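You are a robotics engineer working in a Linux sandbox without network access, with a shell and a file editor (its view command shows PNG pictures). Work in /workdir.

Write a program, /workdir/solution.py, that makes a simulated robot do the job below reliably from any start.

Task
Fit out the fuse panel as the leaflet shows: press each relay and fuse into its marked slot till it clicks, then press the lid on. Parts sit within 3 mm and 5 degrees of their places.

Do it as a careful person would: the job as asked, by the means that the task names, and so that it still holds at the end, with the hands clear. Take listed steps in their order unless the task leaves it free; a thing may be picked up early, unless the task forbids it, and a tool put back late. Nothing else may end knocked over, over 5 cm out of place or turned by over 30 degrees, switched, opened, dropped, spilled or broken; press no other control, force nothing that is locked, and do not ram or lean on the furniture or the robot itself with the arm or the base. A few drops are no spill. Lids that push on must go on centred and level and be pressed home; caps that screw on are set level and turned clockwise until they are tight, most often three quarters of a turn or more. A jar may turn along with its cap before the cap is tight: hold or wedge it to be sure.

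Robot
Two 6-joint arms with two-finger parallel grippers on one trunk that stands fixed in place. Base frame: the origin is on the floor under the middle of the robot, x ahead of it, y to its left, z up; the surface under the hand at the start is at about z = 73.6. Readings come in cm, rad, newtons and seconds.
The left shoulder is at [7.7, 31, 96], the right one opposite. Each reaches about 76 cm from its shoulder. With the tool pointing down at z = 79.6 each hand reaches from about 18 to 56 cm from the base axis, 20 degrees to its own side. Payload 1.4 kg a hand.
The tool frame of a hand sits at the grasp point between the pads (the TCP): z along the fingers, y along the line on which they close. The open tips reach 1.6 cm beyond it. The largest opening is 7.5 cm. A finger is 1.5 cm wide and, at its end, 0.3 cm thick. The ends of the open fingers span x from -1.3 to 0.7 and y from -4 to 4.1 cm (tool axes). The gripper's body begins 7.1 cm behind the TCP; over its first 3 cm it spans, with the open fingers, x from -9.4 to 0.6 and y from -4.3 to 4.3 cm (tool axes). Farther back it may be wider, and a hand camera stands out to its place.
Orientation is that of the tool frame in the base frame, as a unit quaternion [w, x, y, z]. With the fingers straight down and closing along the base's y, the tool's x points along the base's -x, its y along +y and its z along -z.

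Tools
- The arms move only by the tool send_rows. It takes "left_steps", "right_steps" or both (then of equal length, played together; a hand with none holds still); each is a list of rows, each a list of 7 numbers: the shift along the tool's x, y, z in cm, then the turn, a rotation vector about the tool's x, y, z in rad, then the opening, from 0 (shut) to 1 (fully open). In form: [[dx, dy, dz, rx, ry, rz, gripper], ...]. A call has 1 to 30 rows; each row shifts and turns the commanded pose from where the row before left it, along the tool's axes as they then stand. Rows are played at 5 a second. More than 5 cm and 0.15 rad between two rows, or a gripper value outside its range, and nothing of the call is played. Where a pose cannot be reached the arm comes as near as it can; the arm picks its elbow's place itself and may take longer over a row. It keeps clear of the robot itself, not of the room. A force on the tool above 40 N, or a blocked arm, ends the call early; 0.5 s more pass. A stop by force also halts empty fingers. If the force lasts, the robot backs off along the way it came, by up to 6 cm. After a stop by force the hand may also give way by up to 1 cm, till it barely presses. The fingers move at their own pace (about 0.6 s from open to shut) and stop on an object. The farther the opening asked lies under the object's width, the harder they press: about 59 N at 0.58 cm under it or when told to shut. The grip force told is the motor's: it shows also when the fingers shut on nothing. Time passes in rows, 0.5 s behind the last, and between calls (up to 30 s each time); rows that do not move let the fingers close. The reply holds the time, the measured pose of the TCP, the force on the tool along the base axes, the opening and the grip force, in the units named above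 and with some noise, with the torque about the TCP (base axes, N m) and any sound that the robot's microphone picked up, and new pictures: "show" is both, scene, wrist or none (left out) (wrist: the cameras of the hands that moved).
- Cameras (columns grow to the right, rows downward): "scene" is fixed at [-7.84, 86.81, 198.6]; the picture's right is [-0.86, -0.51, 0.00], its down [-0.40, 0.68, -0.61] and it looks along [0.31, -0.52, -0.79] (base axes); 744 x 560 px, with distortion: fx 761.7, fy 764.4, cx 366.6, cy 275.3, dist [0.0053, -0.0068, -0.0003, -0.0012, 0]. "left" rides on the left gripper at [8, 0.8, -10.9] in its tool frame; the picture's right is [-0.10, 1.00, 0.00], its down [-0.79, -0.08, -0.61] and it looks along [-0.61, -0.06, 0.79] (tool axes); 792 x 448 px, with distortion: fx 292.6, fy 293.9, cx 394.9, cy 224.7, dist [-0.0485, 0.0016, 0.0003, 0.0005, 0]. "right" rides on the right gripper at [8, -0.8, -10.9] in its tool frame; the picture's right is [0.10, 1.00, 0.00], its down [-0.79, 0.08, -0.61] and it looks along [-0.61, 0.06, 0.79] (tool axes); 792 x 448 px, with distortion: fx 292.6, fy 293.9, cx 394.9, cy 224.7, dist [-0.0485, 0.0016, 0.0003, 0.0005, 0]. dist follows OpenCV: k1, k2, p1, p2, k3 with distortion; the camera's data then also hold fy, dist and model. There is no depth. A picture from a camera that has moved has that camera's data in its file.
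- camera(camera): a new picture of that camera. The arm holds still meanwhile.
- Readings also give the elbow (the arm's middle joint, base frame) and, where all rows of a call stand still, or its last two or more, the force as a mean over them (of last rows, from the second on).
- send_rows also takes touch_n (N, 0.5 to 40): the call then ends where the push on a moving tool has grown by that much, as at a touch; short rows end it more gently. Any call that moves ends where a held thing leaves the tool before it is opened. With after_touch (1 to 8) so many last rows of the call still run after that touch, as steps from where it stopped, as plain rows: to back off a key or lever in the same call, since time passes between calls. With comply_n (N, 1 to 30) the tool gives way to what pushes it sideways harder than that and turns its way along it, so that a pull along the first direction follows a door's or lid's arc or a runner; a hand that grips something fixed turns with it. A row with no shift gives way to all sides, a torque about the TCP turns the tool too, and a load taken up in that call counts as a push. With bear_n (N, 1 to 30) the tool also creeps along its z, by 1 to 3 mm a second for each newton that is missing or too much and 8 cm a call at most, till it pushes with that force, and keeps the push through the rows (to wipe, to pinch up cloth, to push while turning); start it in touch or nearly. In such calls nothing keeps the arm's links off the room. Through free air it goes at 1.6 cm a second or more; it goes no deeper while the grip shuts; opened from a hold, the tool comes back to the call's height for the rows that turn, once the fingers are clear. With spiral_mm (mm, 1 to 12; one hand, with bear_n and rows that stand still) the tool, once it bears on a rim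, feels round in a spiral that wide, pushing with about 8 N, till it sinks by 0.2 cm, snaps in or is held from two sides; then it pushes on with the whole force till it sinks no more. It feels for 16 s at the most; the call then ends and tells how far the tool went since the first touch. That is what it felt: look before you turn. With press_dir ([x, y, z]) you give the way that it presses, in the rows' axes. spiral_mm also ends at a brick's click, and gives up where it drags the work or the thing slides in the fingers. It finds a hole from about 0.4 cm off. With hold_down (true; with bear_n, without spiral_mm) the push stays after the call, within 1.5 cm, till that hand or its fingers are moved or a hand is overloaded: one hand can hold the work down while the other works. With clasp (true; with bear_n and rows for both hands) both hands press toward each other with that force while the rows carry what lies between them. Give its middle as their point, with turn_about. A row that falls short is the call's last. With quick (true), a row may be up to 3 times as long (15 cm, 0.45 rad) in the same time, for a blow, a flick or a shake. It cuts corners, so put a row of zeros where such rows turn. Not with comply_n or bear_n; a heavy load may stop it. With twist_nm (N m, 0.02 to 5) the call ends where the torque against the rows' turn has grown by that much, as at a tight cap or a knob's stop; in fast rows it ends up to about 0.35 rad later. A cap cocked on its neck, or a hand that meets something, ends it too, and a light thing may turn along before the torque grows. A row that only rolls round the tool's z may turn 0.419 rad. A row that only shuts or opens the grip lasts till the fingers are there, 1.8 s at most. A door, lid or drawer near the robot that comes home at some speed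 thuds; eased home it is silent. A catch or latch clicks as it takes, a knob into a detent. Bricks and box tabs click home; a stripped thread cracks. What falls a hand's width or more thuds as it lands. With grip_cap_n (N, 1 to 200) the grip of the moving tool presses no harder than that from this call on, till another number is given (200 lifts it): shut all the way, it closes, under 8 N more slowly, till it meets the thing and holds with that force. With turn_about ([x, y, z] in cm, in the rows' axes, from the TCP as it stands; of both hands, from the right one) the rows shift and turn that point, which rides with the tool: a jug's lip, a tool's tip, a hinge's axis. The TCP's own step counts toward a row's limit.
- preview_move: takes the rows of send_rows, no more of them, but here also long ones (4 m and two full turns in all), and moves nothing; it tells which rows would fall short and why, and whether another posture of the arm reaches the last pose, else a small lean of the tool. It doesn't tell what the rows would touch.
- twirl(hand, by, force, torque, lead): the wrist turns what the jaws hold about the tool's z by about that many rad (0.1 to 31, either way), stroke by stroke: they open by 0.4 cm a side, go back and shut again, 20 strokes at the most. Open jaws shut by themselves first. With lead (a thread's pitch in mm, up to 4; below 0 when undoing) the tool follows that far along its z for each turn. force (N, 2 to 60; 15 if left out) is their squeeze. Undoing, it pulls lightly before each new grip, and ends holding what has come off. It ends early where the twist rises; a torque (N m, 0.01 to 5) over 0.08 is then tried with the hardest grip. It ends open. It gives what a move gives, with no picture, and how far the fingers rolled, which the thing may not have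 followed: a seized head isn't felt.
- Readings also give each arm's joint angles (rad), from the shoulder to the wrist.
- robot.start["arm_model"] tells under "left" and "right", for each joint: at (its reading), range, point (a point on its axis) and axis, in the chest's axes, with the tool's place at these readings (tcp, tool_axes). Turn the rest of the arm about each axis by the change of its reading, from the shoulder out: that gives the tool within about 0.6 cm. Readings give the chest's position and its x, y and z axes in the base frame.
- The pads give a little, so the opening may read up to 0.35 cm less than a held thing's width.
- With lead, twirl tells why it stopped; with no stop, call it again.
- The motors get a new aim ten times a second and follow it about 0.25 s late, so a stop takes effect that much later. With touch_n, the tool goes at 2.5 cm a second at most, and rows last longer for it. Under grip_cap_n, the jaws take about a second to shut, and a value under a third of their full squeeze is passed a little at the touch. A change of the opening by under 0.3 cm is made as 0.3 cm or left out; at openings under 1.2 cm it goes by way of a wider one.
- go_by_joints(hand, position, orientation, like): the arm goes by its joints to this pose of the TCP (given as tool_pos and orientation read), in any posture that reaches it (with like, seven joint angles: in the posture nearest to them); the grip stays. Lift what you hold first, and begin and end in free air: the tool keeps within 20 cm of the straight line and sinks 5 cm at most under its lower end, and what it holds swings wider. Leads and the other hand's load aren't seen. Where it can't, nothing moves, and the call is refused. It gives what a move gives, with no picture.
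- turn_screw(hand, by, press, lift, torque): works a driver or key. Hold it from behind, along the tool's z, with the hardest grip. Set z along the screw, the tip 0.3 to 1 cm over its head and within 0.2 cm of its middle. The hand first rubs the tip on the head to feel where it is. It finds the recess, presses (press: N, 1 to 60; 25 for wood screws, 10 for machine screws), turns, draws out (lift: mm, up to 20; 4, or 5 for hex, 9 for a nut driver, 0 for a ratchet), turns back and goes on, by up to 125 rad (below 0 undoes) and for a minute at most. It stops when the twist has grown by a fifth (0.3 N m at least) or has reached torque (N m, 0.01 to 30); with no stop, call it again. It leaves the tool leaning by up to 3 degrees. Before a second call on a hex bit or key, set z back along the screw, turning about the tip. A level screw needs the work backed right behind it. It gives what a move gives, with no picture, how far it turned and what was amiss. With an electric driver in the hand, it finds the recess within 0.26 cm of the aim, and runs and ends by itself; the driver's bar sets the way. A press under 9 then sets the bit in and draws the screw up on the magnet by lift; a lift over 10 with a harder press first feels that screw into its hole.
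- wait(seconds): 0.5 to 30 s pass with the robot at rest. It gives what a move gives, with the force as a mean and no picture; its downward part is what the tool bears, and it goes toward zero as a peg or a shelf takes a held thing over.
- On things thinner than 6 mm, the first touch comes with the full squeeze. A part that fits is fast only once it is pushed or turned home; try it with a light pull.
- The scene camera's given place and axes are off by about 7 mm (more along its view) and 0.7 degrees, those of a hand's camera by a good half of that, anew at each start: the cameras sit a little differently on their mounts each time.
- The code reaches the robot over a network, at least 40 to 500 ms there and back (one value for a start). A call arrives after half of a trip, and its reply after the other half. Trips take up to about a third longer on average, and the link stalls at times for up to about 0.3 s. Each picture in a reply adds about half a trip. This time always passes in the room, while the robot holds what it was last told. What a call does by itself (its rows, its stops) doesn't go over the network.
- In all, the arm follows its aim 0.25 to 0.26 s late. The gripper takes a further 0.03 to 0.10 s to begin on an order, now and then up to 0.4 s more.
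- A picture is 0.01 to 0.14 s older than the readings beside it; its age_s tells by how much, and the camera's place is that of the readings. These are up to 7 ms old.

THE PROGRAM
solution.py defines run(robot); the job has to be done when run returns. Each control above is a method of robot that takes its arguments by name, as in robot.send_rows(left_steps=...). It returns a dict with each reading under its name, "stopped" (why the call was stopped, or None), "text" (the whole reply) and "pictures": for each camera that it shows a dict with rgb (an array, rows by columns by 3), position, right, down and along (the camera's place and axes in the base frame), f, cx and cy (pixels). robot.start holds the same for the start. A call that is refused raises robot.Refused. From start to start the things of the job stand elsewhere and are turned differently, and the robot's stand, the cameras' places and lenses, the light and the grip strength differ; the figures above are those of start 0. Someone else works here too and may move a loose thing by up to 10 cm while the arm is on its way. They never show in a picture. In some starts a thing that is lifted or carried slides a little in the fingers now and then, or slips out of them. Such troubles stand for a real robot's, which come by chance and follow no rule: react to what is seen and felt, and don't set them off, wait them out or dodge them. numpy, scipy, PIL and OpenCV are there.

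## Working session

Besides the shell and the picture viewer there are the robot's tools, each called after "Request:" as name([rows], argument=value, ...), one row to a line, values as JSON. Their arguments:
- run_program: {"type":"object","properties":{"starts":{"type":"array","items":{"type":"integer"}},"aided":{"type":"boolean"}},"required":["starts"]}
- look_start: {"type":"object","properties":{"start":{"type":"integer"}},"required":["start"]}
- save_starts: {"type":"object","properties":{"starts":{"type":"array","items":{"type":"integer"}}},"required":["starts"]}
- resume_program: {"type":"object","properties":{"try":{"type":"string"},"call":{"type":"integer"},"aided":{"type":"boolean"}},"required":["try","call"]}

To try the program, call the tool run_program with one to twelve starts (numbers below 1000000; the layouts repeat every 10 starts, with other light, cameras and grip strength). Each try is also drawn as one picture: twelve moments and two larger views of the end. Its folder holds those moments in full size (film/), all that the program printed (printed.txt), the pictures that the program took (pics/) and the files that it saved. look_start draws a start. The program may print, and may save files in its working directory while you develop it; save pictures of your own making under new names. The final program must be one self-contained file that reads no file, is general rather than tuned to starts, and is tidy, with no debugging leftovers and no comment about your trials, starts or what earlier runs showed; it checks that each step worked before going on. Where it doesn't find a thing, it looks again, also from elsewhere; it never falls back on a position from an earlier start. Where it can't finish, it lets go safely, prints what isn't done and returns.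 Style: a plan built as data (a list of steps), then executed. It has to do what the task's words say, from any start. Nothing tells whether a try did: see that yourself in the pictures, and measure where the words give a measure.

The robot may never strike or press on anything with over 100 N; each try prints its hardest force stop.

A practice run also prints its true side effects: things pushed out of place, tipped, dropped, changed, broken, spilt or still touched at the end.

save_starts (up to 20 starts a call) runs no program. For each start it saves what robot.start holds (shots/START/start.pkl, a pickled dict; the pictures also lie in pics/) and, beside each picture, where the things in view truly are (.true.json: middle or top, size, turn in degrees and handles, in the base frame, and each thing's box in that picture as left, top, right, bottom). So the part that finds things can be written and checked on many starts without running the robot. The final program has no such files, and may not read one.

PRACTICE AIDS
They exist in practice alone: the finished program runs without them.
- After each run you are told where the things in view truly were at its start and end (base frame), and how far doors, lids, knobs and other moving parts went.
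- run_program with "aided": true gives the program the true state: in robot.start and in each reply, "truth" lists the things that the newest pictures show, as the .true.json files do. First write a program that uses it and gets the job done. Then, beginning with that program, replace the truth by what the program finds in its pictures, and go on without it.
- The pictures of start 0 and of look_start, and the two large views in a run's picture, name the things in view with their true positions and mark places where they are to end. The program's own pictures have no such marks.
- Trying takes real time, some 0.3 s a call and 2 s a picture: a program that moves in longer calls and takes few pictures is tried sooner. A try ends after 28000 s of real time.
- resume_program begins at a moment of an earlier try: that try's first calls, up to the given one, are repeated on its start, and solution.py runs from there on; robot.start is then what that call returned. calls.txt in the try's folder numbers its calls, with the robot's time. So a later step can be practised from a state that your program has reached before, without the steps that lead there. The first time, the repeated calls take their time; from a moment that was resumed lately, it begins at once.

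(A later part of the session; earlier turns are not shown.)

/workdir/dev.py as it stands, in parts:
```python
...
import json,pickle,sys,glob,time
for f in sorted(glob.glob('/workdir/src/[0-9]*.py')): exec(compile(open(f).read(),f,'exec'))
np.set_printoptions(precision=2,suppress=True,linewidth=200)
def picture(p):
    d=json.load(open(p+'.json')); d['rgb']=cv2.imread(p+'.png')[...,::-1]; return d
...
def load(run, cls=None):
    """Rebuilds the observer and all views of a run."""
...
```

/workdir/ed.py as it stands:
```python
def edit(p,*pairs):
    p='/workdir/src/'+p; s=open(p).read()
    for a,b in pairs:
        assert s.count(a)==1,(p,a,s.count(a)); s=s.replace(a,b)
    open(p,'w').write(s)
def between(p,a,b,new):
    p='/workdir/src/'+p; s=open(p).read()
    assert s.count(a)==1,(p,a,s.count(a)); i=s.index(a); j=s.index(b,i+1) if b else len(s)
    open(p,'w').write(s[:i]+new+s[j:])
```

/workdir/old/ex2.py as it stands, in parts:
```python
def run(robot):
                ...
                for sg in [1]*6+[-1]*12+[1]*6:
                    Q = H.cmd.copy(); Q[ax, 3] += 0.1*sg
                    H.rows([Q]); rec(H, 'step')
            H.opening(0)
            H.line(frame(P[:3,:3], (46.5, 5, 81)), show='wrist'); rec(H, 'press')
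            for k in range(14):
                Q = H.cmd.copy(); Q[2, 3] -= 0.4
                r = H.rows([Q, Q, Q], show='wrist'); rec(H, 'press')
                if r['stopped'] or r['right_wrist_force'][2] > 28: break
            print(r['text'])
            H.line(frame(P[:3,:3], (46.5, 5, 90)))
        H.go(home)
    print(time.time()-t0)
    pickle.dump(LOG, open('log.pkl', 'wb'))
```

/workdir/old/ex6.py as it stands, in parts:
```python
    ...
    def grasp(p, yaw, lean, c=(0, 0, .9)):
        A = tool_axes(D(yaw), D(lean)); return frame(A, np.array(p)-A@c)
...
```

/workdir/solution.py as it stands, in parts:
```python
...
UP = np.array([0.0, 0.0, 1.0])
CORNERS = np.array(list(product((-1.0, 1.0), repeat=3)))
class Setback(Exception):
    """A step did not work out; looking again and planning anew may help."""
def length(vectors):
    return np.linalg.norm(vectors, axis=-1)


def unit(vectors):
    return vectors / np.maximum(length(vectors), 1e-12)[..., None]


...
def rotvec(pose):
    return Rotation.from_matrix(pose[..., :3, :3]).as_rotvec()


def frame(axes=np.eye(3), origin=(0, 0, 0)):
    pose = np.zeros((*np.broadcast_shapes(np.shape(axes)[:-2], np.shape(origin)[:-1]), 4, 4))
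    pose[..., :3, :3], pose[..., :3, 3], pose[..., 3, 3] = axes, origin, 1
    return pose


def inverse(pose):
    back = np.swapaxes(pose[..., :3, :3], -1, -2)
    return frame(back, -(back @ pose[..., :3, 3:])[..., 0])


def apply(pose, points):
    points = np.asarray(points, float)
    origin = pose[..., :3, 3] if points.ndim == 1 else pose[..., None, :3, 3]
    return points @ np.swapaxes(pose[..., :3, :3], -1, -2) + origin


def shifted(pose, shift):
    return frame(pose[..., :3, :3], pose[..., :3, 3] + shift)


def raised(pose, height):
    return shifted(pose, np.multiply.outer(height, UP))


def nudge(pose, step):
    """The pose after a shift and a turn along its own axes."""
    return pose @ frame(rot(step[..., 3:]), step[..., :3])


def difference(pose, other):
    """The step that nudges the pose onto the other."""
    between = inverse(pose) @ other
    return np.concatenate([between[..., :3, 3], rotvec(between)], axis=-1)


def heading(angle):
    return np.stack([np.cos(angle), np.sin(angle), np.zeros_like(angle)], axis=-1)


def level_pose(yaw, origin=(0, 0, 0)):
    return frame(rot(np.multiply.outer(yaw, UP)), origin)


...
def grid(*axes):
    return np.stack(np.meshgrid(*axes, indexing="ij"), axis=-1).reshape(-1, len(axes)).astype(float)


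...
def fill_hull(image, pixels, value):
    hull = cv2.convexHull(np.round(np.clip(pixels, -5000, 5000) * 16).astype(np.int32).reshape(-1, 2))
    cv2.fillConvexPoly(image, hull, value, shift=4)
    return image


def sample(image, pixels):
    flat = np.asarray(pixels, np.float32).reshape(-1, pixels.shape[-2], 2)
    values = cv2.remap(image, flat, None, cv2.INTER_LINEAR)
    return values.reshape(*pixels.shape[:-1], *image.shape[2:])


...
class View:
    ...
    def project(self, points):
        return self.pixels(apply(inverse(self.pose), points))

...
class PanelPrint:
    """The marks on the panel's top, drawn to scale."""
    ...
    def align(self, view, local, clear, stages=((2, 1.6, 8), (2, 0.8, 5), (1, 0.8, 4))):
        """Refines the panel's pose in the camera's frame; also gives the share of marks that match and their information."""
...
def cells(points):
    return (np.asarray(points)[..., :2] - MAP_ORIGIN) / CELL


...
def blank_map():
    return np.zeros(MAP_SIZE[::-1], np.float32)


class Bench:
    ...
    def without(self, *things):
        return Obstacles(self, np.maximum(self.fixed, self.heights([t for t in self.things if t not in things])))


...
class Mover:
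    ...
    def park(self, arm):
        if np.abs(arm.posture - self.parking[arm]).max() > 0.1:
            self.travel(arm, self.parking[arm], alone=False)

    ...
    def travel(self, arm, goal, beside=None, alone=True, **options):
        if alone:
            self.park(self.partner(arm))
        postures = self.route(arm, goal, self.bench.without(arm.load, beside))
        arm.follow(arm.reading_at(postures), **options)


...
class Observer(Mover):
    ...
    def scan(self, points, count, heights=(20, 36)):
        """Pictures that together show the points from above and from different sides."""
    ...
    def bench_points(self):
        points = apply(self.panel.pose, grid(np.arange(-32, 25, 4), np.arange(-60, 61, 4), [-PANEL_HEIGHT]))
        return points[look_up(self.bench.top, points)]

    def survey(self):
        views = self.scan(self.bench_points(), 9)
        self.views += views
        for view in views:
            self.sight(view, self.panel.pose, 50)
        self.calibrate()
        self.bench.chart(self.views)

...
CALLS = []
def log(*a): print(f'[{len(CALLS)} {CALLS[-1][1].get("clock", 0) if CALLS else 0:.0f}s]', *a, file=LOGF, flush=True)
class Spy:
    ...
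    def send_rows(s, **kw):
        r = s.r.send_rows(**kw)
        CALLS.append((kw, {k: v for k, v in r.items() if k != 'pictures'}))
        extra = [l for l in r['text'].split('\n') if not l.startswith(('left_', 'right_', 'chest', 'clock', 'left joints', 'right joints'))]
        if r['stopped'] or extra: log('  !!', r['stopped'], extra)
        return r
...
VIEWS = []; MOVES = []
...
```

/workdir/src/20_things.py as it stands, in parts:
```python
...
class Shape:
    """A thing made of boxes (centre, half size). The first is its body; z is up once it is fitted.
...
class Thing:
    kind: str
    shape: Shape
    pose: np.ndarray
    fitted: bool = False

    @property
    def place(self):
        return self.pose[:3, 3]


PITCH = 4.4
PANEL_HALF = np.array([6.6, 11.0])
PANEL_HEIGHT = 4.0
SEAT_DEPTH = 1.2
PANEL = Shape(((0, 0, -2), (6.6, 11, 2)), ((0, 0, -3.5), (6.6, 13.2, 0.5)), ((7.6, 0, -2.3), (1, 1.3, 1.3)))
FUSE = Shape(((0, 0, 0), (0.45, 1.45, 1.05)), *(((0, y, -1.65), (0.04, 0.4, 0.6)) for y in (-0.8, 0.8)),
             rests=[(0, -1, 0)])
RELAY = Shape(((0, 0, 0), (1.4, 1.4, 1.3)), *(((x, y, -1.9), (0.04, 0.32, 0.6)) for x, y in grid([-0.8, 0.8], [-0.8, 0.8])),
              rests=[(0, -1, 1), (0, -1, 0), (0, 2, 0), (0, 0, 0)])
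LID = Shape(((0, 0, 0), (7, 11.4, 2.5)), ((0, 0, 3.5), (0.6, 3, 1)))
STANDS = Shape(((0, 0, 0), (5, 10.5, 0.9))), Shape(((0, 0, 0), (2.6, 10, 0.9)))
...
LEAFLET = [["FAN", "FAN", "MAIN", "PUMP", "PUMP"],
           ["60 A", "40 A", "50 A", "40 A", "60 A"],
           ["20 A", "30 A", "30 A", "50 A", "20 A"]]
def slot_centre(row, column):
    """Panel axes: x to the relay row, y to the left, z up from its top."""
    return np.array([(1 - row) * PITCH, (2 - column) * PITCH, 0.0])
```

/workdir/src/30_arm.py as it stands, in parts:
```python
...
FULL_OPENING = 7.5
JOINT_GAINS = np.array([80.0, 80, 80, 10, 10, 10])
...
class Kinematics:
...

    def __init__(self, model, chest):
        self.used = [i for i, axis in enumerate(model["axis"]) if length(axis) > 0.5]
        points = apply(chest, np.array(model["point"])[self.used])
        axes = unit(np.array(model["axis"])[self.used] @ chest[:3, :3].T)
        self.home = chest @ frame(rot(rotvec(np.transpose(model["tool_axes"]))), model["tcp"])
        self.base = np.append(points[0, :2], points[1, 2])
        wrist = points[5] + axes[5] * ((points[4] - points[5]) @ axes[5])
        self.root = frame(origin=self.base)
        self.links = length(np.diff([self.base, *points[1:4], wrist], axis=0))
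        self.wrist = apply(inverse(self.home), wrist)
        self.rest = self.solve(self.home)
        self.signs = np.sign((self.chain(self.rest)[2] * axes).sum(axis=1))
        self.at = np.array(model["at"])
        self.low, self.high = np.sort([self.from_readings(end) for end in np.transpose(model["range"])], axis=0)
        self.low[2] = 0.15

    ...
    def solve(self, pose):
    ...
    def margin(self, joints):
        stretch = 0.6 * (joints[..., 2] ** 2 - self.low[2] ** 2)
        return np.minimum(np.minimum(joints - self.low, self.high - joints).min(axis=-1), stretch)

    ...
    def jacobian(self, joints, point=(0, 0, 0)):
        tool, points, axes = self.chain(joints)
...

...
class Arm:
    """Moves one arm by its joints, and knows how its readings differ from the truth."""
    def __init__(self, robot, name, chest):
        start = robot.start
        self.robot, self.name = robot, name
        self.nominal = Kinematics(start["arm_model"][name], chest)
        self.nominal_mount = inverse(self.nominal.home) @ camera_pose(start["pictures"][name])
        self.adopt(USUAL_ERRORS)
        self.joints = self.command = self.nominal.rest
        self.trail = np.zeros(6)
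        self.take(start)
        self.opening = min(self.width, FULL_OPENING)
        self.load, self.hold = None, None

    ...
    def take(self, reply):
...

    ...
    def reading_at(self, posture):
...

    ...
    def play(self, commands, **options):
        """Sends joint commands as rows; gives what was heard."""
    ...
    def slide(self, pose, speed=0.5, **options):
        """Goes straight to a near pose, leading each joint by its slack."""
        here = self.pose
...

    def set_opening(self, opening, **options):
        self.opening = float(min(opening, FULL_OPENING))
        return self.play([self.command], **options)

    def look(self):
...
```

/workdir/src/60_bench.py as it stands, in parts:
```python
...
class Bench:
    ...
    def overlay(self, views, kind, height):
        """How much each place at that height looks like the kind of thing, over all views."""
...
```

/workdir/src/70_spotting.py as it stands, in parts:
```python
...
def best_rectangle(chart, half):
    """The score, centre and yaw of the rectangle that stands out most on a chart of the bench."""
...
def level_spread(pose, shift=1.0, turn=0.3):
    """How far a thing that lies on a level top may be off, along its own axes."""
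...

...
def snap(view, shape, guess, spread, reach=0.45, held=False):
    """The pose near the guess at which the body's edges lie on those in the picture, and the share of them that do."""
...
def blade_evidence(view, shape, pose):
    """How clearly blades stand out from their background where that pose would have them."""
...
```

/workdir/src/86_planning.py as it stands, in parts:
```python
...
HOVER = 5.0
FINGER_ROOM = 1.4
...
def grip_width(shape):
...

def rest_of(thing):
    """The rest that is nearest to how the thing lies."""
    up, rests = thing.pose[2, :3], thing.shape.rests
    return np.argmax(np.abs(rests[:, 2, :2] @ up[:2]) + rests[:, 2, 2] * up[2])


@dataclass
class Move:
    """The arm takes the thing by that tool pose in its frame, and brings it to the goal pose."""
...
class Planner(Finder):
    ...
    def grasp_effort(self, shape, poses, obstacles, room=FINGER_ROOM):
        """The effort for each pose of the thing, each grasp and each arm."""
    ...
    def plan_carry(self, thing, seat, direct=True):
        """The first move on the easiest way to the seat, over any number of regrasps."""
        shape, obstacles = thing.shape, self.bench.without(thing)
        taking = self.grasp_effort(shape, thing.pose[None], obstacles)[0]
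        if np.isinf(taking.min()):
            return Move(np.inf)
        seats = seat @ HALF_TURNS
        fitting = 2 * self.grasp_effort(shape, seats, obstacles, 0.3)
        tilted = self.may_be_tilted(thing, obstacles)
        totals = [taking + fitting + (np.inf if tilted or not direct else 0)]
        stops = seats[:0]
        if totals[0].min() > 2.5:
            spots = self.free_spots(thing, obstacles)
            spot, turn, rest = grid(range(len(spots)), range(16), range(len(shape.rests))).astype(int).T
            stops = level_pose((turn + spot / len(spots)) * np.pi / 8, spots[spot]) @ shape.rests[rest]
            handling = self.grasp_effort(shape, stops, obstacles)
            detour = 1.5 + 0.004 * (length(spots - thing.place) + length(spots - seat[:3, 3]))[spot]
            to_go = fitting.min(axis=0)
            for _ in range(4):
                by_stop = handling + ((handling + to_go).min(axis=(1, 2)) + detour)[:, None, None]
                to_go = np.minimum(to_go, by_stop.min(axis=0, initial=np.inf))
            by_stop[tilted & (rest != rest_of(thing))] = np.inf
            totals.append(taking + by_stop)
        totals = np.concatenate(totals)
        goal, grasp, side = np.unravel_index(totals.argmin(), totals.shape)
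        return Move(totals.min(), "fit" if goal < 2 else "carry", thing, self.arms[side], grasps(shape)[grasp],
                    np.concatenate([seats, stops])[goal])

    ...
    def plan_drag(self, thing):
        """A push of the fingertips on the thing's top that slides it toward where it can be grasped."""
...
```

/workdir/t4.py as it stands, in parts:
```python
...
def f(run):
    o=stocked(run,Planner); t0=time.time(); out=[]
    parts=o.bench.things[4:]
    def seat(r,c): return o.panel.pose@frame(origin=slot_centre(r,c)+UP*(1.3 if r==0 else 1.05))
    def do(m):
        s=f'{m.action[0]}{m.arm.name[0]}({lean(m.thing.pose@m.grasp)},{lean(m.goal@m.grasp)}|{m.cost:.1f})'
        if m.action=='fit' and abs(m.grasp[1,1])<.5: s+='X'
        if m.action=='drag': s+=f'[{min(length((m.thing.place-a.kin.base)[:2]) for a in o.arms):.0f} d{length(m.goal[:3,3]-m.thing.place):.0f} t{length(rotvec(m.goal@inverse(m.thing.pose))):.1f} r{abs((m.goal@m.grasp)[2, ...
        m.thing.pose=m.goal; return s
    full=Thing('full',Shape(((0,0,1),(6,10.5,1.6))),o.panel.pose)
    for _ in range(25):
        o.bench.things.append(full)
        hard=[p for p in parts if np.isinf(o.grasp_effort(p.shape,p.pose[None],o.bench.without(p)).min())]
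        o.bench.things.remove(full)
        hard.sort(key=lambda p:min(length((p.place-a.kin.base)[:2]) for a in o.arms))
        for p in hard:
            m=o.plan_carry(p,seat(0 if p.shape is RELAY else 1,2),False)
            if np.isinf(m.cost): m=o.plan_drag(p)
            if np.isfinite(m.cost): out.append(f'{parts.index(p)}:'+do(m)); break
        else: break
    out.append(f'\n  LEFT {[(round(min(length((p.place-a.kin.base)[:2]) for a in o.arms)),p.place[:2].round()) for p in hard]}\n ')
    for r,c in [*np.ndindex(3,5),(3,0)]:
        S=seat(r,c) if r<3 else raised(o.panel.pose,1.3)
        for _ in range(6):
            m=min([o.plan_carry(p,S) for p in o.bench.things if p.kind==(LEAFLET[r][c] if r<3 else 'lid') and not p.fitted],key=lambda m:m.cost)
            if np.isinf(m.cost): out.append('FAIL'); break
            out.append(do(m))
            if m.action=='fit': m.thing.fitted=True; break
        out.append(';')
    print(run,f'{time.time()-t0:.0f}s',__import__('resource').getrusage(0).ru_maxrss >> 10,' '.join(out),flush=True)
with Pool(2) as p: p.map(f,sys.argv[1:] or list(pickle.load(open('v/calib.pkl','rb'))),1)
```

```bash
cd /workdir && cat old/ex5.py | head -70; grep -n "def push" -A14 old/ex_arm.py; sed -n 1,60p old/ex6.py; head -5 runs/009_start0/calls.txt | cut -c1-200
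```

```text
def run(robot):
    L, R = arms(robot)
    L.grip = 0
    F = 'maxi fuse'
    rng = np.random.default_rng(0)
    slot = G @ frame(None, slot_centre(1, 0)+[0.1, -.28, .14])
    hs = []
    def tip():
        t = L.near(F); return frame(rot([0, 0, D(t[3]-90)]), t[:3]-[0, 0, 1.65])
    hold = inverse(L.pose) @ tip()
    hold[:3,3] = [1.6,-.41,3.86]
    hold = hold @ frame(None, (.1,.04,.08))
    S = slot @ inverse(hold)
    L.line(up(S, 2))
    def st(tag): log(len(REC), tag, (inverse(slot)@L.pose@hold)[:3,3], 'true', (inverse(slot)@tip())[:3,3], L.near(F)[3:], 'F', L.F, L.r['clock'])
    def at(dx, dy, dz=0): return slot @ frame(None, (dx, dy, dz)) @ inverse(hold)
    def cmd(P, f):
        q = L.ik(P); return q+L.kin.jacobian(q)[:3].T@(slot[:3,:3]@f)/100/GAINS
    L.line(at(-1.8, 0, .8))
    for N in (2, 4):
        L.push(at(-1.8, 0), [0, 0, -N], still=2); st('blank')
        for f in (0, .7, 1.4):
            for sg in (1, -1):
                b = cmd(at(-1.8+.3*sg, 0), [f*sg, 0, -N]); a = L.qc
                L.rows([a+(b-a)*t for t in (.33, .67, 1)]); st(f'  N{N} f{f*sg}')
    L.line(up(L.pose, 1))
    offs = rng.uniform(-.25, .25, (5, 2))
    for N, f in ((2, .5), (3.5, 1.2)):
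      for dx, dy in offs:
        L.line(at(dx, dy-.3, .8)); L.push(at(dx, dy-.3), [0, 0, -N], still=0, step=.015)
        qs = []; a = L.qc
        for k in range(10):
            sg = (-1)**k*(k < 9)
            b = cmd(at(dx+.35*sg, dy+(-.3+.7*k/8)*(k < 9)), [f*sg, 0, -N])
            qs += [a+(b-a)*t for t in (.33, .67, 1)]; a = b
        L.rows(qs); st(f'raster {N} {dx:.2f} {dy:.2f}')
        L.line(up(L.pose, 1.5))
    for dx, dy in offs[:4]:
        L.line(at(dx, dy, .8)); L.to(L.qc+L.ik(at(dx, dy, .1))-L.q)
        down = L.pose[:3,:3].T @ -UP
        L.rows([L.qc]*3, bear_n=8, spiral_mm=5, press_dir=[float(x) for x in down]); st(f'spiral {dx:.2f} {dy:.2f}')
        L.qc = L.q.copy()
        L.line(up(L.pose, 2.5)); st('  up'); L.qc = L.q.copy()
    pickle.dump((REC, hold), open('log.pkl', 'wb'))
58:    def push(s, P, F, step=.01, **kw):
59-        q = s.ik(P)
60-        return s.to(q+s.kin.jacobian(q)[:3].T@np.array(F)/100/GAINS, step=step, **kw)
61-    def opening(s, w, **kw):
62-        s.grip = w/7.5
63-        return s.rows([s.qc], **kw)
64-    def look(s): return s.rows([s.qc], show='wrist')
65-    def near(s, name):
66-        t = min((t for t in s.r['truth'] if t['name'] == name), key=lambda t: np.linalg.norm(t['centre']-s.pose[:3,3]))
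67-        return np.r_[t['centre'], t['yaw'], t['tilt']]
68-def up(P, z): return frame(None, (0, 0, z)) @ P
69-def arms(robot):
70-    return (Arm(robot, 'left', [-.5, -.1, .4, .45, .4, .4], [-.22, -.26, .09, .2, .2, .2]), Arm(robot, 'right', [.4, .2, -.2, -.1, .7, 1.1], [.11, -.21, .55, .1, 0, .1]))
71-G = frame(rot([0, 0, .1065]), [50.62, 8.12, 77.51])
def run(robot):
    L, R = arms(robot)
    def st(tag, A, n): log(len(REC), tag, A.pose[:3,3], A.near(n), 'F', A.F, 'w', A.r[A.name+'_width'])
    def grasp(p, yaw, lean, c=(0, 0, .9)):
        A = tool_axes(D(yaw), D(lean)); return frame(A, np.array(p)-A@c)
    N = 'fuse panel lid'
    P = grasp((71.6, -31.2, 79.9), -38, 54)
    R.go(frame(tool_axes(D(-10), D(20)), (55, -28, 90))); R.look()
    R.go(up(P, 5)); R.look(); R.line(up(P, .3)); R.settle(P, tol=.15, tries=3); R.look(); st('at', R, N)
    R.opening(0, show='wrist'); st('shut', R, N)
    t = R.near(N); hold = inverse(R.pose) @ frame(rot([0, 0, D(t[3]-90)]), t[:3]-[0, 0, 3.5])
    R.line(up(P, 9)); R.look(); st('up', R, N)
    G2 = frame(rot([0, 0, .1065]), [50.73, 7.85, 77.6])
    S = G2 @ inverse(hold)
    def sl(tag):
        t = R.near(N); log(len(REC), tag, (inverse(G2)@R.pose@hold)[:3,3], 'true', apply(inverse(G2), t[:3]-[0,0,3.5]), t[3:], R.F)
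    R.go(up(S, 5)); R.look(); sl('over')
    L.go(frame(tool_axes(D(-50), D(40)), (39, 25, 83))); L.look()
    R.line(up(S, 1.5)); sl('hover')
    t = R.near(N); hold[:3,3] = apply(inverse(R.pose), t[:3]-[0, 0, 3.5]); S = G2 @ inverse(hold)
    R.settle(up(S, .6), tol=.1, tries=4); sl('hover'); L.look()
    R.push(S, [0, 0, -1], still=2); sl('touch'); L.look()
    def cmd(P, f):
        q = R.ik(P); return q+R.kin.jacobian(q)[:3].T@(G2[:3,:3]@f)/100/GAINS
    for rep in range(2):
        qs = []
        for k in range(30):
            a = k*1.05; r = np.sin(np.pi*k/29); u = np.array([np.cos(a), np.sin(a), 0])*r
            qs.append(cmd(G2@frame(None, u*.4)@inverse(hold), u*1.0+[0, 0, -2]))
        R.rows(qs); sl('stir')
    for f in (4, 8, 12, 16, 20, 24, 28):
        Q = S.copy(); Q[:3,3] = R.pose[:3,3]
        r = R.push(Q, [0, 0, -f], still=2, step=.02); sl(f'push{f}')
        if 'heard' in r['text']: break
    L.look()
    for f in (12, 6, 2, 1):
        Q = S.copy(); Q[:3,3] = R.pose[:3,3]; R.push(Q, [0, 0, -f], still=0, step=.04); sl('ease')
    R.opening(7.5); R.line(up(R.pose, 6)); R.look(); L.look(); sl('off')
    N = 'relay'
    P = grasp(np.array([34, -34.1, 75])-heading(D(79))*.8, -101, -37)
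    R.go(up(P, 12)); R.grip = 5/7.5; R.line(up(P, 7)); R.look(); R.line(up(P, 2.5)); R.look(); R.line(P); R.settle(P, tol=.15, tries=2); R.look(); R.opening(0, show='wrist'); st('shut', R, N)
    R.line(up(P, 7)); P = grasp((32, -30, 73.6+2.7), -45, 53)
    R.go(up(P, 5)); R.look(); st('turned', R, N); R.line(up(P, .8)); R.push(P, [0, 0, -1.5], still=2); st('stood', R, N)
    R.opening(3.4); R.opening(5.5); R.line(up(P, 7)); R.look(); st('left', R, N)
    t = R.near(N); P = grasp(t[:3]+[0, 0, .8], 45, 40)
    R.go(up(P, 7)); R.look(); R.line(up(P, 2.5)); R.look(); R.line(P); R.look(); R.opening(0, show='wrist'); st('shut', R, N); R.opening(7.5); R.line(up(P, 8)); st('left', R, N)
    P = grasp(np.array([46.3, -22.8, 74.6])+heading(D(-84))*7.5, 96, 0)
    R.go(up(P, 6)); R.look(); R.line(P); R.opening(0); log(R.r['right_width']); R.line(up(P, 4), show='both'); R.to(R.qc, still=3); log(R.pose[:3,3]-P[:3,3], R.F)
    R.line(P); R.opening(7.5); R.line(up(P, 8))
    N = 'maxi fuse'
    P = grasp((62.8, 28.7, 74.5), 0, 42, (.7, 0, 1.6)); L.grip = 0
    L.line(up(L.pose, 6)); L.go(up(P, 8)); L.line(up(P, 1)); L.push(P, [0, 0, -3], still=2, show='wrist'); st('on', L, N)
    for k in range(1, 4):
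        L.push(frame(None, (-2*k, 0, 0))@P, [-1, 0, -3], step=.02); st('drag', L, N)
    L.look(); L.line(up(L.pose, 5))
    pickle.dump((REC, hold), open('log.pkl', 'wb'))
1 4.4 s send_rows
2 7.2 s send_rows
3 8.1 s send_rows
4 9.8 s send_rows
5 10.6 s send_rows
```

```bash
cd /workdir && python3 - <<'E'
from ed import *
edit('30_arm.py',("""    def set_opening(self""","""    def pushing(self, pose, force, point=(0, 0, 1.6)):
        \"\"\"The command under which the soft joints, at that pose, push with that force at a point of the tool.\"\"\"
        posture = self.kin.solve(pose)
        return self.reading_at(posture) + self.kin.jacobian(posture, point).T @ force / 100 / JOINT_GAINS

    def ramp(self, *legs, **options):
        \"\"\"Goes evenly through (command, rows) legs.\"\"\"
        commands = [self.command]
        for command, rows in legs:
            commands += list(np.linspace(commands[-1], command, rows + 1)[1:])
        return self.play(commands[1:], **options)

    def set_opening(self"""))
between('86_planning.py','def rest_of(thing):','@dataclass','')
edit('86_planning.py',('rest != rest_of(thing)','rest != thing.rest'))
edit('20_things.py',("""        return self.pose[:3, 3]
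""","""        return self.pose[:3, 3]

    @property
    def rest(self):
        return np.argmax(self.shape.rests[:, 2, :3] @ self.pose[2, :3])
"""))
E
cat > src/84_finding.py <<'E'
# ---------------------------------------------------------------- finding things

GOOD_MATCH = 0.4


def variants(shape, rests):
    """The poses in which a thing's body fills the same room."""
    turns = level_pose(np.arange(0, 4, 1 if shape is RELAY else 2) * np.pi / 2)
    return (turns @ rests[:, None]).reshape(-1, 4, 4)


def best_views(views, place, count=5):
    def worth(view):
        ray = view.pose[:3, 3] - place
        shown = sample(view.clear, view.project(place + CORNERS * [2, 2, 1])).mean()
        return shown ** 3 * ray[2] ** 2 / length(ray) ** 4

    return [view for view in sorted(views, key=worth, reverse=True)[:count] if worth(view) > 0]


class Finder(Observer):
    """Keeps track of where the loose things are."""

    def spot(self, thing, views, area, floor=0.0, tumbled=False):
        """The score and pose of the best match for the thing within an area of the bench."""
        shape, rest = thing.shape, thing.shape.rests[0]
        half = np.abs(rest[:3, :3]) @ shape.half
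        chart = self.bench.overlay(views, thing.kind, floor + 2 * half[2])
        score, centre, yaw = best_rectangle(chart * area, half[:2])
        ground = level_pose(yaw, [*centre, self.bench.level + floor])
        poses = variants(shape, shape.rests[:2 if tumbled else 1])
        evidence, steps, shares = np.zeros(len(poses)), [np.zeros(6)], [0.05]
        for view in best_views(views, ground[:3, 3] + half[2] * UP):
            pose, share = snap(view, shape, ground @ rest, level_spread(rest))
            steps.append(difference(ground, pose @ inverse(rest)) * [1, 1, 0, 0, 0, 1])
            shares.append(share)
            evidence += [share * blade_evidence(view, shape, pose @ inverse(rest) @ other) for other in poses]
        evidence[:4] *= 1.3
        return score, nudge(ground, np.average(steps, axis=0, weights=np.square(shares))) @ poses[evidence.argmax()]

    def vacant(self, thing):
        """Where on the bench no other known thing is."""
        others = self.bench.heights([other for other in self.bench.things if other not in (thing, self.panel)])
        small = thing.shape in (FUSE, RELAY)
        return (self.bench.inland > 0) & (others + small * self.bench.fixed == 0) & (self.bench.heights([self.panel]) < 2)

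    def take_stock(self):
        stock = [("stand", shape) for shape in STANDS] + [("lid", LID)]
        stock += [(kind, FUSE) for row in self.layout[1:] for kind in row] + [(kind, RELAY) for kind in self.layout[0]]
        self.bench.things = [self.panel]
        for kind, shape in stock:
            thing = Thing(kind, shape, self.panel.pose)
            for wider in (False, True):
                if wider:
                    self.survey()
                score, thing.pose = self.spot(thing, self.views, self.vacant(thing))
                if score > GOOD_MATCH:
                    self.bench.things.append(thing)
                    break
            if shape is LID:
                self.bench.chart(self.views)
        pale = [thing for thing in self.bench.things if thing.kind in ("FAN", "MAIN")]
        for thing, kind in zip(sorted(pale, key=self.whiteness), sorted(thing.kind for thing in pale)):
            thing.kind = kind
        self.views = []

    def whiteness(self, thing):
        top = thing.place + grid([-0.6, 0, 0.6], [-0.6, 0, 0.6], [1.4])
        colours = [np.median(sample(view.rgb, view.project(top)), axis=0) / view.brightness
                   for view in best_views(self.views, thing.place)]
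        return np.median([green * ((red + 0.1) / (blue + 0.1)) ** 4 for red, green, blue in colours])

    def confirm(self, thing, view, reach=0.8):
        """Corrects the thing's pose from a close picture."""
        pose, share = snap(view, thing.shape, thing.pose, level_spread(thing.pose), reach)
        if share < (0.3 if thing.shape is LID else 0.55):
            thing.lost = True
            raise Setback(f"the {thing.kind} is not where it was")
        rest = thing.shape.rests[thing.rest]
        ground = thing.pose @ inverse(rest)
        ground = nudge(ground, difference(ground, pose @ inverse(rest)) * [1, 1, 0, 0, 0, 1])
        poses = ground @ variants(thing.shape, rest[None])
        evidence = [blade_evidence(view, thing.shape, other) for other in poses]
        if thing.rest < 2 and max(evidence) > 2 * evidence[0] + 0.12:
            thing.pose = poses[np.argmax(evidence)]
            raise Setback(f"the {thing.kind} lies another way round")
        thing.pose = poses[0]

    def search(self, thing):
        """Looks for a thing round its last place, then all over the bench and on the other things."""
        around = thing.place * [1, 1, 0] + grid(np.arange(-12, 13, 3), np.arange(-12, 13, 3), [self.bench.level])
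        near = fill_hull(blank_map(), cells(around), 1) > 0
        views = []
        for points, count, area in ((around, 3, near), (self.bench_points(), 8, self.bench.top)):
            views += self.scan(points, count, (12, 30))
            score, pose = self.spot(thing, views, area & self.vacant(thing), tumbled=True)
            if score > GOOD_MATCH + 0.1:
                thing.pose, thing.lost = pose, False
                return
        raise Setback(f"the {thing.kind} is not in sight")
E
sed -i 's/    fitted: bool = False/    fitted: bool = False\n    lost: bool = False/' src/20_things.py
cat > src/90_handling.py <<'E'
# ---------------------------------------------------------------- handling


class Handler(Planner):
    """Picks things up, puts them down and drags them."""

    def approach(self, move, opening, hover):
        arm, thing = move.arm, move.thing
        arm.opening = opening
        self.travel(arm, arm.kin.solve(raised(thing.pose @ move.grasp, hover)), still=1, show="wrist")
        self.confirm(thing, arm.look())

    def settle(self, arm, pose, tolerance, tries=3):
        """Corrects the tool's place till it is within the tolerance along each of its axes."""
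        for _ in range(tries):
            if np.all(np.abs(difference(pose, arm.pose)[:3]) < tolerance):
                break
            arm.slide(pose, 0.3)

    def rise(self, arm, height=HOVER):
        heights = np.linspace(height, 1, 5)
        reached = arm.kin.margin(arm.kin.solve(raised(arm.pose, heights))) > 0.02
        arm.slide(raised(arm.pose, heights[reached.argmax()]))

    def pick(self, move):
        arm, thing, width = move.arm, move.thing, grip_width(move.thing.shape)
        self.approach(move, width + FINGER_ROOM, HOVER)
        arm.slide(raised(thing.pose @ move.grasp, 1.4), still=1, show="wrist")
        self.confirm(thing, arm.look(), 0.45)
        self.settle(arm, thing.pose @ move.grasp, [0.17, 0.25, 0.2])
        if length(difference(thing.pose @ move.grasp, arm.pose)[:3]) > 0.6:
            thing.lost = True
            raise Setback(f"something keeps the fingers from the {thing.kind}")
        off = difference(move.grasp, inverse(thing.pose) @ arm.pose)
        arm.set_opening(0, show="wrist")
        if not -0.4 < arm.width - width < 0.08:
            thing.lost = True
            raise Setback(f"the fingers missed the {thing.kind}")
        view, guess = arm.look(), inverse(nudge(move.grasp, off * [1, 0, 1, 0, 1, 0]))
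        pose, _ = snap(view, thing.shape, view.tool @ guess, level_spread(thing.pose, 0.15, 0.01), 0.3, held=True)
        arm.load, arm.hold = thing, inverse(view.tool) @ pose
        self.rise(arm)

    def check_hold(self, arm, view):
        """Follows a slide of the held thing between the pads."""
        shape, closing = arm.load.shape, arm.hold[1, :3] ** 2
        if arm.width < grip_width(shape) - 0.5:
            raise Setback(f"the {arm.load.kind} has left the fingers")
        spread = np.concatenate([0.3 - 0.25 * closing, 0.01 + 0.05 * closing])
        pose, share = snap(view, shape, view.tool @ arm.hold, spread, 0.5, held=True)
        moved = length(view.project(pose[:3, 3]) - view.project((view.tool @ arm.hold)[:3, 3]))
        if share > 0.6 and moved > 3:
            arm.hold = inverse(view.tool) @ pose

    def bring(self, arm, pose, hover):
        """Carries the held thing to over that pose, and gives the view from there."""
        self.travel(arm, arm.kin.solve(raised(pose @ inverse(arm.hold), hover)), still=1, show="wrist")
        view = arm.look()
        self.check_hold(arm, view)
        return view

    def let_go(self, arm, room=FINGER_ROOM):
        arm.load = None
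        arm.set_opening(arm.width + room)
        self.rise(arm)

    def put_down(self, arm, pose):
        thing = arm.load
        self.bring(arm, pose, 3)
        tool = pose @ inverse(arm.hold)
        arm.slide(raised(tool, 0.4))
        arm.ramp((arm.pushing(tool, -1.5 * UP, arm.hold[:3, 3]), 4))
        thing.pose = shifted(pose, ((arm.pose @ arm.hold)[:3, 3] - pose[:3, 3]) * [1, 1, 0])
        self.let_go(arm)

    def carry(self, move):
        self.pick(move)
        self.put_down(move.arm, move.goal)

    def drag(self, move):
        arm, thing = move.arm, move.thing
        opening = 1.2 if abs((thing.pose @ move.grasp)[2, 1]) < 0.1 else 0.0
        self.approach(move, opening, 3)
        start, end = thing.pose @ move.grasp, move.goal @ move.grasp
        self.settle(arm, raised(start, 0.6), 0.2)
        arm.ramp((arm.pushing(start, -3 * UP), 4))
        step, pull = difference(thing.pose, move.goal), unit(move.goal[:3, 3] - thing.place)
        shares = np.linspace(0, 1, 4 + int(2 * length(step[:3]) + 12 * length(step[3:])))
        tools = nudge(thing.pose, np.outer(shares, step)) @ move.grasp
        arm.play([*(arm.pushing(tool, pull - 3 * UP) for tool in tools), *[arm.pushing(end, -3 * UP)] * 2])
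        thing.pose = shifted(move.goal, (arm.pose[:3, 3] - end[:3, 3]) * [1, 1, 0])
        arm.ramp((arm.pushing(arm.pose, -2 * UP), 2))
        self.rise(arm, 3.5)
        arm.set_opening(FULL_OPENING - 2, show="wrist")
        self.confirm(thing, arm.look())
E
cat > src/94_fitting.py <<'E'
# ---------------------------------------------------------------- fitting


class Fitter(Handler):
    """Presses parts into their slots and the lid onto the panel."""

    def seen_seat(self, arm, view, seat):
        """The seat as the hand's own camera places it."""
        clear = view.clear.copy()
        boxes = [apply(thing.pose, thing.shape.corners[0] * 1.1) for thing in self.bench.things if thing.fitted]
        for box in (*boxes, *apply(view.tool @ arm.hold, arm.load.shape.corners + 0.1 * CORNERS)):
            fill_hull(clear, view.project(box), 0)
        local, share, information = self.marks.align(view, inverse(view.pose) @ self.panel.pose, clear)
        prior = np.diag(np.array([0.3, 0.3, 0.2, 0.005, 0.005, 0.005]) ** -2)
        off = np.linalg.solve(information + prior, information @ difference(self.panel.pose, view.pose @ local))
        self.dbg = share, off, difference(self.panel.pose, view.pose @ local)
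        if share < 0.5 or length(off[:3]) > 1.2:
            return seat
        return nudge(self.panel.pose, off) @ inverse(self.panel.pose) @ seat

    def feel_in(self, arm, seat):
        """Rubs the blades to and fro over their slots, line by line, till they sink in."""
        touch = raised(seat, SEAT_DEPTH) @ inverse(arm.hold)
        tips = apply(arm.hold, -(arm.load.shape.half[2] + SEAT_DEPTH) * UP)
        side = unit(touch[:3, 1] * [1, 1, 0])
        ahead, trim = np.cross(side, UP), np.zeros(3)
        self.settle(arm, raised(touch, 0.35), [0.2, 0.08, 0.2], 4)
        for line in (0, 0.12, -0.12, 0.24, -0.24, 0):
            sweep = [(arm.pushing(shifted(touch, trim + 0.35 * way * ahead), 0.5 * way * ahead - force * UP, tips), rows)
                     for way, force, rows in ((0, 2, 3), (1, 2, 2), (-1, 2, 4), (0.5, 2, 3), (0, 6, 2))]
            heard = arm.ramp(*sweep)
            miss = apply(arm.pose, tips) - apply(touch, tips)
            self.dbg2(miss @ np.transpose([ahead, side, UP]), difference(touch, arm.pose)[3:] * 57)
            if heard or miss[2] < -0.55:
                return heard
            trim += side * (line - miss @ side)
        raise Setback(f"the {arm.load.kind} does not find its slot")

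    def dbg2(self, *a):
        pass

    def press_home(self, arm, seat):
        for force in (10, 15, 20, 25, 30):
            if "snap" in self.bear_down(arm, seat, force):
                return
        raise Setback(f"the {arm.load.kind} does not click")

    def bear_down(self, arm, seat, force):
        """Pushes the held thing straight down where it is."""
        tool = shifted(seat, (arm.pose @ arm.hold)[:3, 3] - seat[:3, 3]) @ inverse(arm.hold)
        return arm.ramp((arm.pushing(tool, -force * UP, arm.hold[:3, 3]), 3))

    def stir_on(self, arm, seat):
        """Slides the lid round on the panel's edge till it drops over it."""
        touch, turns = raised(seat, SEAT_DEPTH) @ inverse(arm.hold), np.arange(30)
        self.settle(arm, raised(touch, 0.6), 0.15)
        arm.ramp((arm.pushing(touch, -2 * UP, arm.hold[:3, 3]), 4))
        for reach in (1, 1.6, 2.2):
            ways = reach * np.sin(np.pi * turns / 29)[:, None] * heading(1.05 * turns)
            arm.play([arm.pushing(shifted(touch, 0.4 * way), way - 2.5 * UP, arm.hold[:3, 3]) for way in ways])
            heard = self.bear_down(arm, seat, 4)
            self.dbg2(difference(seat, arm.pose @ arm.hold))
            if heard or (arm.pose @ arm.hold)[2, 3] < seat[2, 3] + 0.4:
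                return heard
        raise Setback("the lid does not drop over the panel")

    def fit(self, move):
        arm, thing, seat = move.arm, move.thing, move.goal
        self.pick(move)
        view = self.bring(arm, seat, HOVER)
        if thing.shape is LID:
            heard = self.stir_on(arm, seat)
        else:
            seat = self.seen_seat(arm, view, seat)
            heard = self.feel_in(arm, seat)
        if "snap" not in heard:
            self.press_home(arm, seat)
        for force in (5, 0.5):
            self.bear_down(arm, seat, force)
        thing.pose, thing.fitted = move.goal, True
        self.let_go(arm, 0.6)
E
cat > src/99_run.py <<'E'
# ---------------------------------------------------------------- the job

ATTEMPTS = 14


class Worker(Fitter):
    """Does the steps of the job, planning anew after each move and each setback."""

    def loose(self, kind=None):
        return [thing for thing in self.bench.things if thing.shape in (FUSE, RELAY, LID)
                and not thing.fitted and kind in (None, thing.kind)]

    def recover(self):
        """Gets the hands empty and off the work."""
        for arm in self.arms:
            thing = arm.load
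            if thing and arm.width < 0.5:
                thing.pose = shifted(thing.pose, (arm.pose[:3, 3] - thing.place) * [1, 1, 0])
                thing.lost, arm.load = True, None
            if arm.load:
                self.rise(arm)
                self.put_down(arm, thing.pose)
            elif arm.pose[2, 3] < self.bench.level + 9:
                self.let_go(arm, FINGER_ROOM * (arm.opening < arm.width - 0.3))

    def persist(self, attempt):
        """Repeats the attempt till it tells that its step is done."""
        reason = "it took too many moves"
        for _ in range(ATTEMPTS):
            try:
                if self.upset:
                    self.recover()
                self.upset = False
                if attempt():
                    return
            except Setback as setback:
                self.upset, reason = True, setback
        raise Setback(reason)

    upset = False

    def make(self, move):
        if np.isinf(move.cost):
            raise Setback("it cannot be reached")
        getattr(self, move.action)(move)

    def find_lost(self):
        for thing in self.loose():
            if thing.lost:
                self.search(thing)

    def seat(self, row, column):
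        return self.panel.pose @ frame(origin=slot_centre(row, column) + (FUSE if row else RELAY).half * UP)

    def gather(self):
        """Brings in the parts that could not be grasped where they lie once the panel is full."""
        full = Thing("parts", Shape(((0, 0, 1), (6, 10.5, 1.6))), self.panel.pose)

        def attempt():
            self.find_lost()
            self.bench.things.append(full)
            awkward = [thing for thing in self.loose() if thing.shape is not LID
                       and np.isinf(self.grasp_effort(thing.shape, thing.pose[None], self.bench.without(thing)).min())]
            self.bench.things.remove(full)
            for thing in sorted(awkward, key=lambda thing: min(length(thing.place - arm.kin.base) for arm in self.arms)):
                move = self.plan_carry(thing, self.seat(thing.shape is FUSE, 2), direct=False)
                move = move if np.isfinite(move.cost) else self.plan_drag(thing)
                if np.isfinite(move.cost):
                    return self.make(move)
            return True

        self.persist(attempt)

    def install(self, kind, seat):
        def attempt():
            self.find_lost()
            move = min((self.plan_carry(thing, seat) for thing in self.loose(kind)), key=lambda move: move.cost, default=Move(np.inf))
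            self.make(move)
            return move.thing.fitted

        self.persist(attempt)

    def fill_slot(self, row, column):
        self.install(self.layout[row][column], self.seat(row, column))

    def close_lid(self):
        self.install("lid", raised(self.panel.pose, LID.half[2] - SEAT_DEPTH))

    def withdraw(self):
        for arm in self.arms:
            self.park(arm)


PLAN = [
    ("find the panel", Worker.find_panel),
    ("look over the bench", Worker.survey),
    ("learn the arms' errors", Worker.learn_errors),
    ("find the parts", Worker.take_stock),
    ("bring the parts within reach", Worker.gather),
    *((f"fit {LEAFLET[row][column]} into slot {column + 1} of row {row + 1}", Worker.fill_slot, row, column)
      for row, column in np.ndindex(3, 5)),
    ("press the lid on", Worker.close_lid),
    ("take the hands away", Worker.withdraw),
]


def run(robot):
    worker = Worker(robot)
    for title, step, *arguments in PLAN:
        try:
            step(worker, *arguments)
        except Setback as setback:
            print(f"Not done: {title} ({setback}).")
E
cat > src/zz_dev.py <<'E'
# ---- DEV
cv2.setNumThreads(1)
import pickle, time, traceback, functools, os, glob, io
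np.set_printoptions(precision=2, suppress=True, linewidth=220)
LOGF = open('log.txt', 'w')
CALLS = []; VIEWS = []; MOVES = []; W = None; TRUTH = {}
DEG = np.array([1, 1, 1, 57.3, 57.3, 57.3])
def log(*a): print(f'[{len(CALLS)} {CALLS[-1][1].get("clock", 0) if CALLS else 0:.0f}s]', *a, file=LOGF, flush=True)
class Spy:
    def __init__(s, robot): s.r = robot; s.start = robot.start; s.Refused = robot.Refused
    def send_rows(s, **kw):
        r = s.r.send_rows(**kw)
        CALLS.append((kw, {k: v for k, v in r.items() if k not in ('pictures', 'text')}))
        extra = [l for l in r['text'].split('\n') if not l.startswith(('left_', 'right_', 'chest', 'clock', 'left joints', 'right joints'))]
        if r['stopped'] or extra: log('  !!', r['stopped'], extra)
        if os.path.exists('/workdir/STOP'): raise KeyboardInterrupt
        return r
    def __getattr__(s, n): return getattr(s.r, n)
def hook(cls, name, pre=False):
    def deco(f):
        old = globals()[name] if cls is None else getattr(cls, name)
        def safe(*a, **k):
            try: f(*a, **k)
            except Exception: log('hook', traceback.format_exc())
        @functools.wraps(old)
        def new(*a, **k):
            if pre: safe(*a, **k)
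            r = old(*a, **k)
            if not pre: safe(r, *a, **k)
            return r
        if cls is None: globals()[name] = new
        else: setattr(cls, name, new)
    return deco
after = hook
def before(cls, name): return hook(cls, name, True)
SHAPES = [PANEL, FUSE, RELAY, LID, *STANDS]
def lean_of(T): return round(np.degrees(np.arctan2(-T[2, 0], -T[2, 2])))
def true_near(p):
    T = [t for t in CALLS[-1][1].get('truth', []) if t['name'] in ('relay', 'maxi fuse', 'fuse panel lid')]
    t = min(T, key=lambda t: length(np.array(t['centre']) - p), default=None)
    return t and (t['centre'], t['yaw'], t['tilt'])
@after(View, '__init__')
def _(r, v, picture, arm):
    v.call = len(CALLS)
    v.rec = dict(call=v.call, arm=arm.name, trail=v.trail, width=v.width, errors=arm.errors.copy(), load=arm.load and arm.load.kind, hold=arm.hold, snaps=[],
                 things=W and [(t.kind, SHAPES.index(t.shape), t.pose, t.fitted) for t in W.bench.things])
    VIEWS.append(v.rec)
@after(None, 'snap')
def _(r, view, shape, guess, spread, reach=.45, held=False):
    if not W.views:
        view.rec['snaps'].append((SHAPES.index(shape), guess, spread, reach, held, *r))
        log('    snap', view.call, 'held' * held, difference(guess, r[0]) * DEG, f'{r[1]:.2f}')
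@after(Arm, 'play')
def _(r, arm, commands, **k): MOVES.append((len(CALLS), arm.name, np.array(commands), arm.joints))
@after(Observer, 'take_in')
def _(r, s, *a):
    off = np.array([difference(s.panel.pose, v.pose @ v.sighting[0]) for v in s.views if v.sighting]) * DEG
    log('calib', [sum(v.arm is a and bool(v.sighting) for v in s.views) for a in s.arms], s.panel.place, np.degrees(rotvec(s.panel.pose)[2:]), 'rms', np.sqrt((off ** 2).mean(0)))
@after(Finder, 'spot')
def _(r, s, t, *a, **k): log('  spot', t.kind, f'{r[0]:.2f}', r[1][:3, 3], Thing('', t.shape, r[1]).rest)
@before(Worker, 'make')
def _(s, m):
    if m.thing: log('MOVE', m.action, m.thing.kind, m.arm.name, f'{m.cost:.1f}', 'lean', lean_of(m.thing.pose @ m.grasp), lean_of(m.goal @ m.grasp), 'X' * int(abs(m.grasp[1, 1]) < .5), m.thing.place, m.goal[:3, 3], 'rest', m.thing.rest)
@after(Handler, 'settle')
def _(r, s, arm, pose, *a): log('    settled', difference(pose, arm.pose) * DEG)
@after(Handler, 'pick')
def _(r, s, m): log('  picked', m.arm.width, difference(inverse(m.grasp), m.arm.hold) * DEG)
@after(Fitter, 'seen_seat')
def _(r, s, arm, view, seat): log('  seat', *s.dbg[:1], s.dbg[1] * DEG, s.dbg[2] * DEG)
@after(Fitter, 'dbg2')
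def _(r, s, *a):
    arm = next(a for a in s.arms if a.load); log('  feel', *a, true_near(arm.pose[:3, 3]))
@after(Fitter, 'bear_down')
def _(r, s, arm, seat, force): log('  bear', force, difference(seat, arm.pose @ arm.hold) * DEG, arm.reply[arm.name + '_wrist_force'], true_near(seat[:3, 3]))
@after(Setback, '__init__')
def _(r, e, *a): log('SETBACK', *a)
NAMED = dict(PANEL=PANEL, FUSE=FUSE, RELAY=RELAY, LID=LID, S0=STANDS[0], S1=STANDS[1], **{k: v for k, v in globals().items() if isinstance(v, type) and v.__module__ == Arm.__module__})
class Saver(pickle.Pickler):
    def persistent_id(s, o):
        if isinstance(o, Spy): return 'robot'
        if isinstance(o, PanelPrint): return 'marks'
        if isinstance(o, (type, Shape)): return next((k for k, v in NAMED.items() if v is o), None)
class Loader(pickle.Unpickler):
    def persistent_load(s, k): return PanelPrint(LEAFLET) if k == 'marks' else NAMED[k]
def dump(robot): pickle.dump(dict(start=robot.start, calls=CALLS, views=VIEWS, moves=MOVES), open('log.pkl', 'wb'))
def run(robot):
    global W
    t = time.time(); NAMED['robot'] = spy = Spy(robot); first = 0
    cache = f"/workdir/cache/{os.getcwd().split('start')[-1]}.pkl"
    try:
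        if OPT.get('state') or (OPT.get('cache') and os.path.exists(cache)):
            first, W = Loader(open(OPT.get('state') or cache, 'rb')).load()
            if not OPT.get('state'):
                for a in W.arms: a.joints = a.command = a.nominal.rest; a.take(robot.start); a.opening = FULL_OPENING
        else: W = Worker(spy)
        if 'experiment' in globals(): experiment(W)
        else:
          for i, (title, step, *arguments) in enumerate(PLAN):
            if i < first or ('steps' in OPT and i >= 4 and i not in eval(OPT['steps'])): continue
            if i >= 4:
                Saver(open(f'state{i}_{len(CALLS)}.pkl', 'wb')).dump((i, W)); dump(robot)
            log('STEP', i, title)
            try: getattr(W, step.__name__)(*arguments)
            except Setback as e: log('NOT DONE', title, e); print('NOT DONE', title, e)
            if i == 3: Saver(open(cache, 'wb')).dump((4, W))
    except BaseException: log(traceback.format_exc()); print(traceback.format_exc()[-400:])
    log('END real', round(time.time() - t), 'cpu', round(time.process_time()), 'MB', __import__('resource').getrusage(0).ru_maxrss >> 10)
    dump(robot)
E
cat > build.py <<'E'
import sys,glob
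files=[f for f in sorted(glob.glob('/workdir/src/[0-9]*.py'))]+[a for a in sys.argv[1:] if a.endswith('.py')]
parts=[open(f).read().strip('\n') for f in files]
if 'dev' in sys.argv: parts+=['OPT = '+repr(dict(a.split('=') for a in sys.argv if '=' in a)),open('/workdir/src/zz_dev.py').read()]
s='\n\n\n'.join(parts)+'\n'
compile(s,'solution.py','exec'); open('/workdir/solution.py','w').write(s); print(len(s.splitlines()),'lines')
E
mkdir -p cache; python3 build.py dev cache=1 "steps=[4,5,6,10,11]"
```

```text
1821 lines
```

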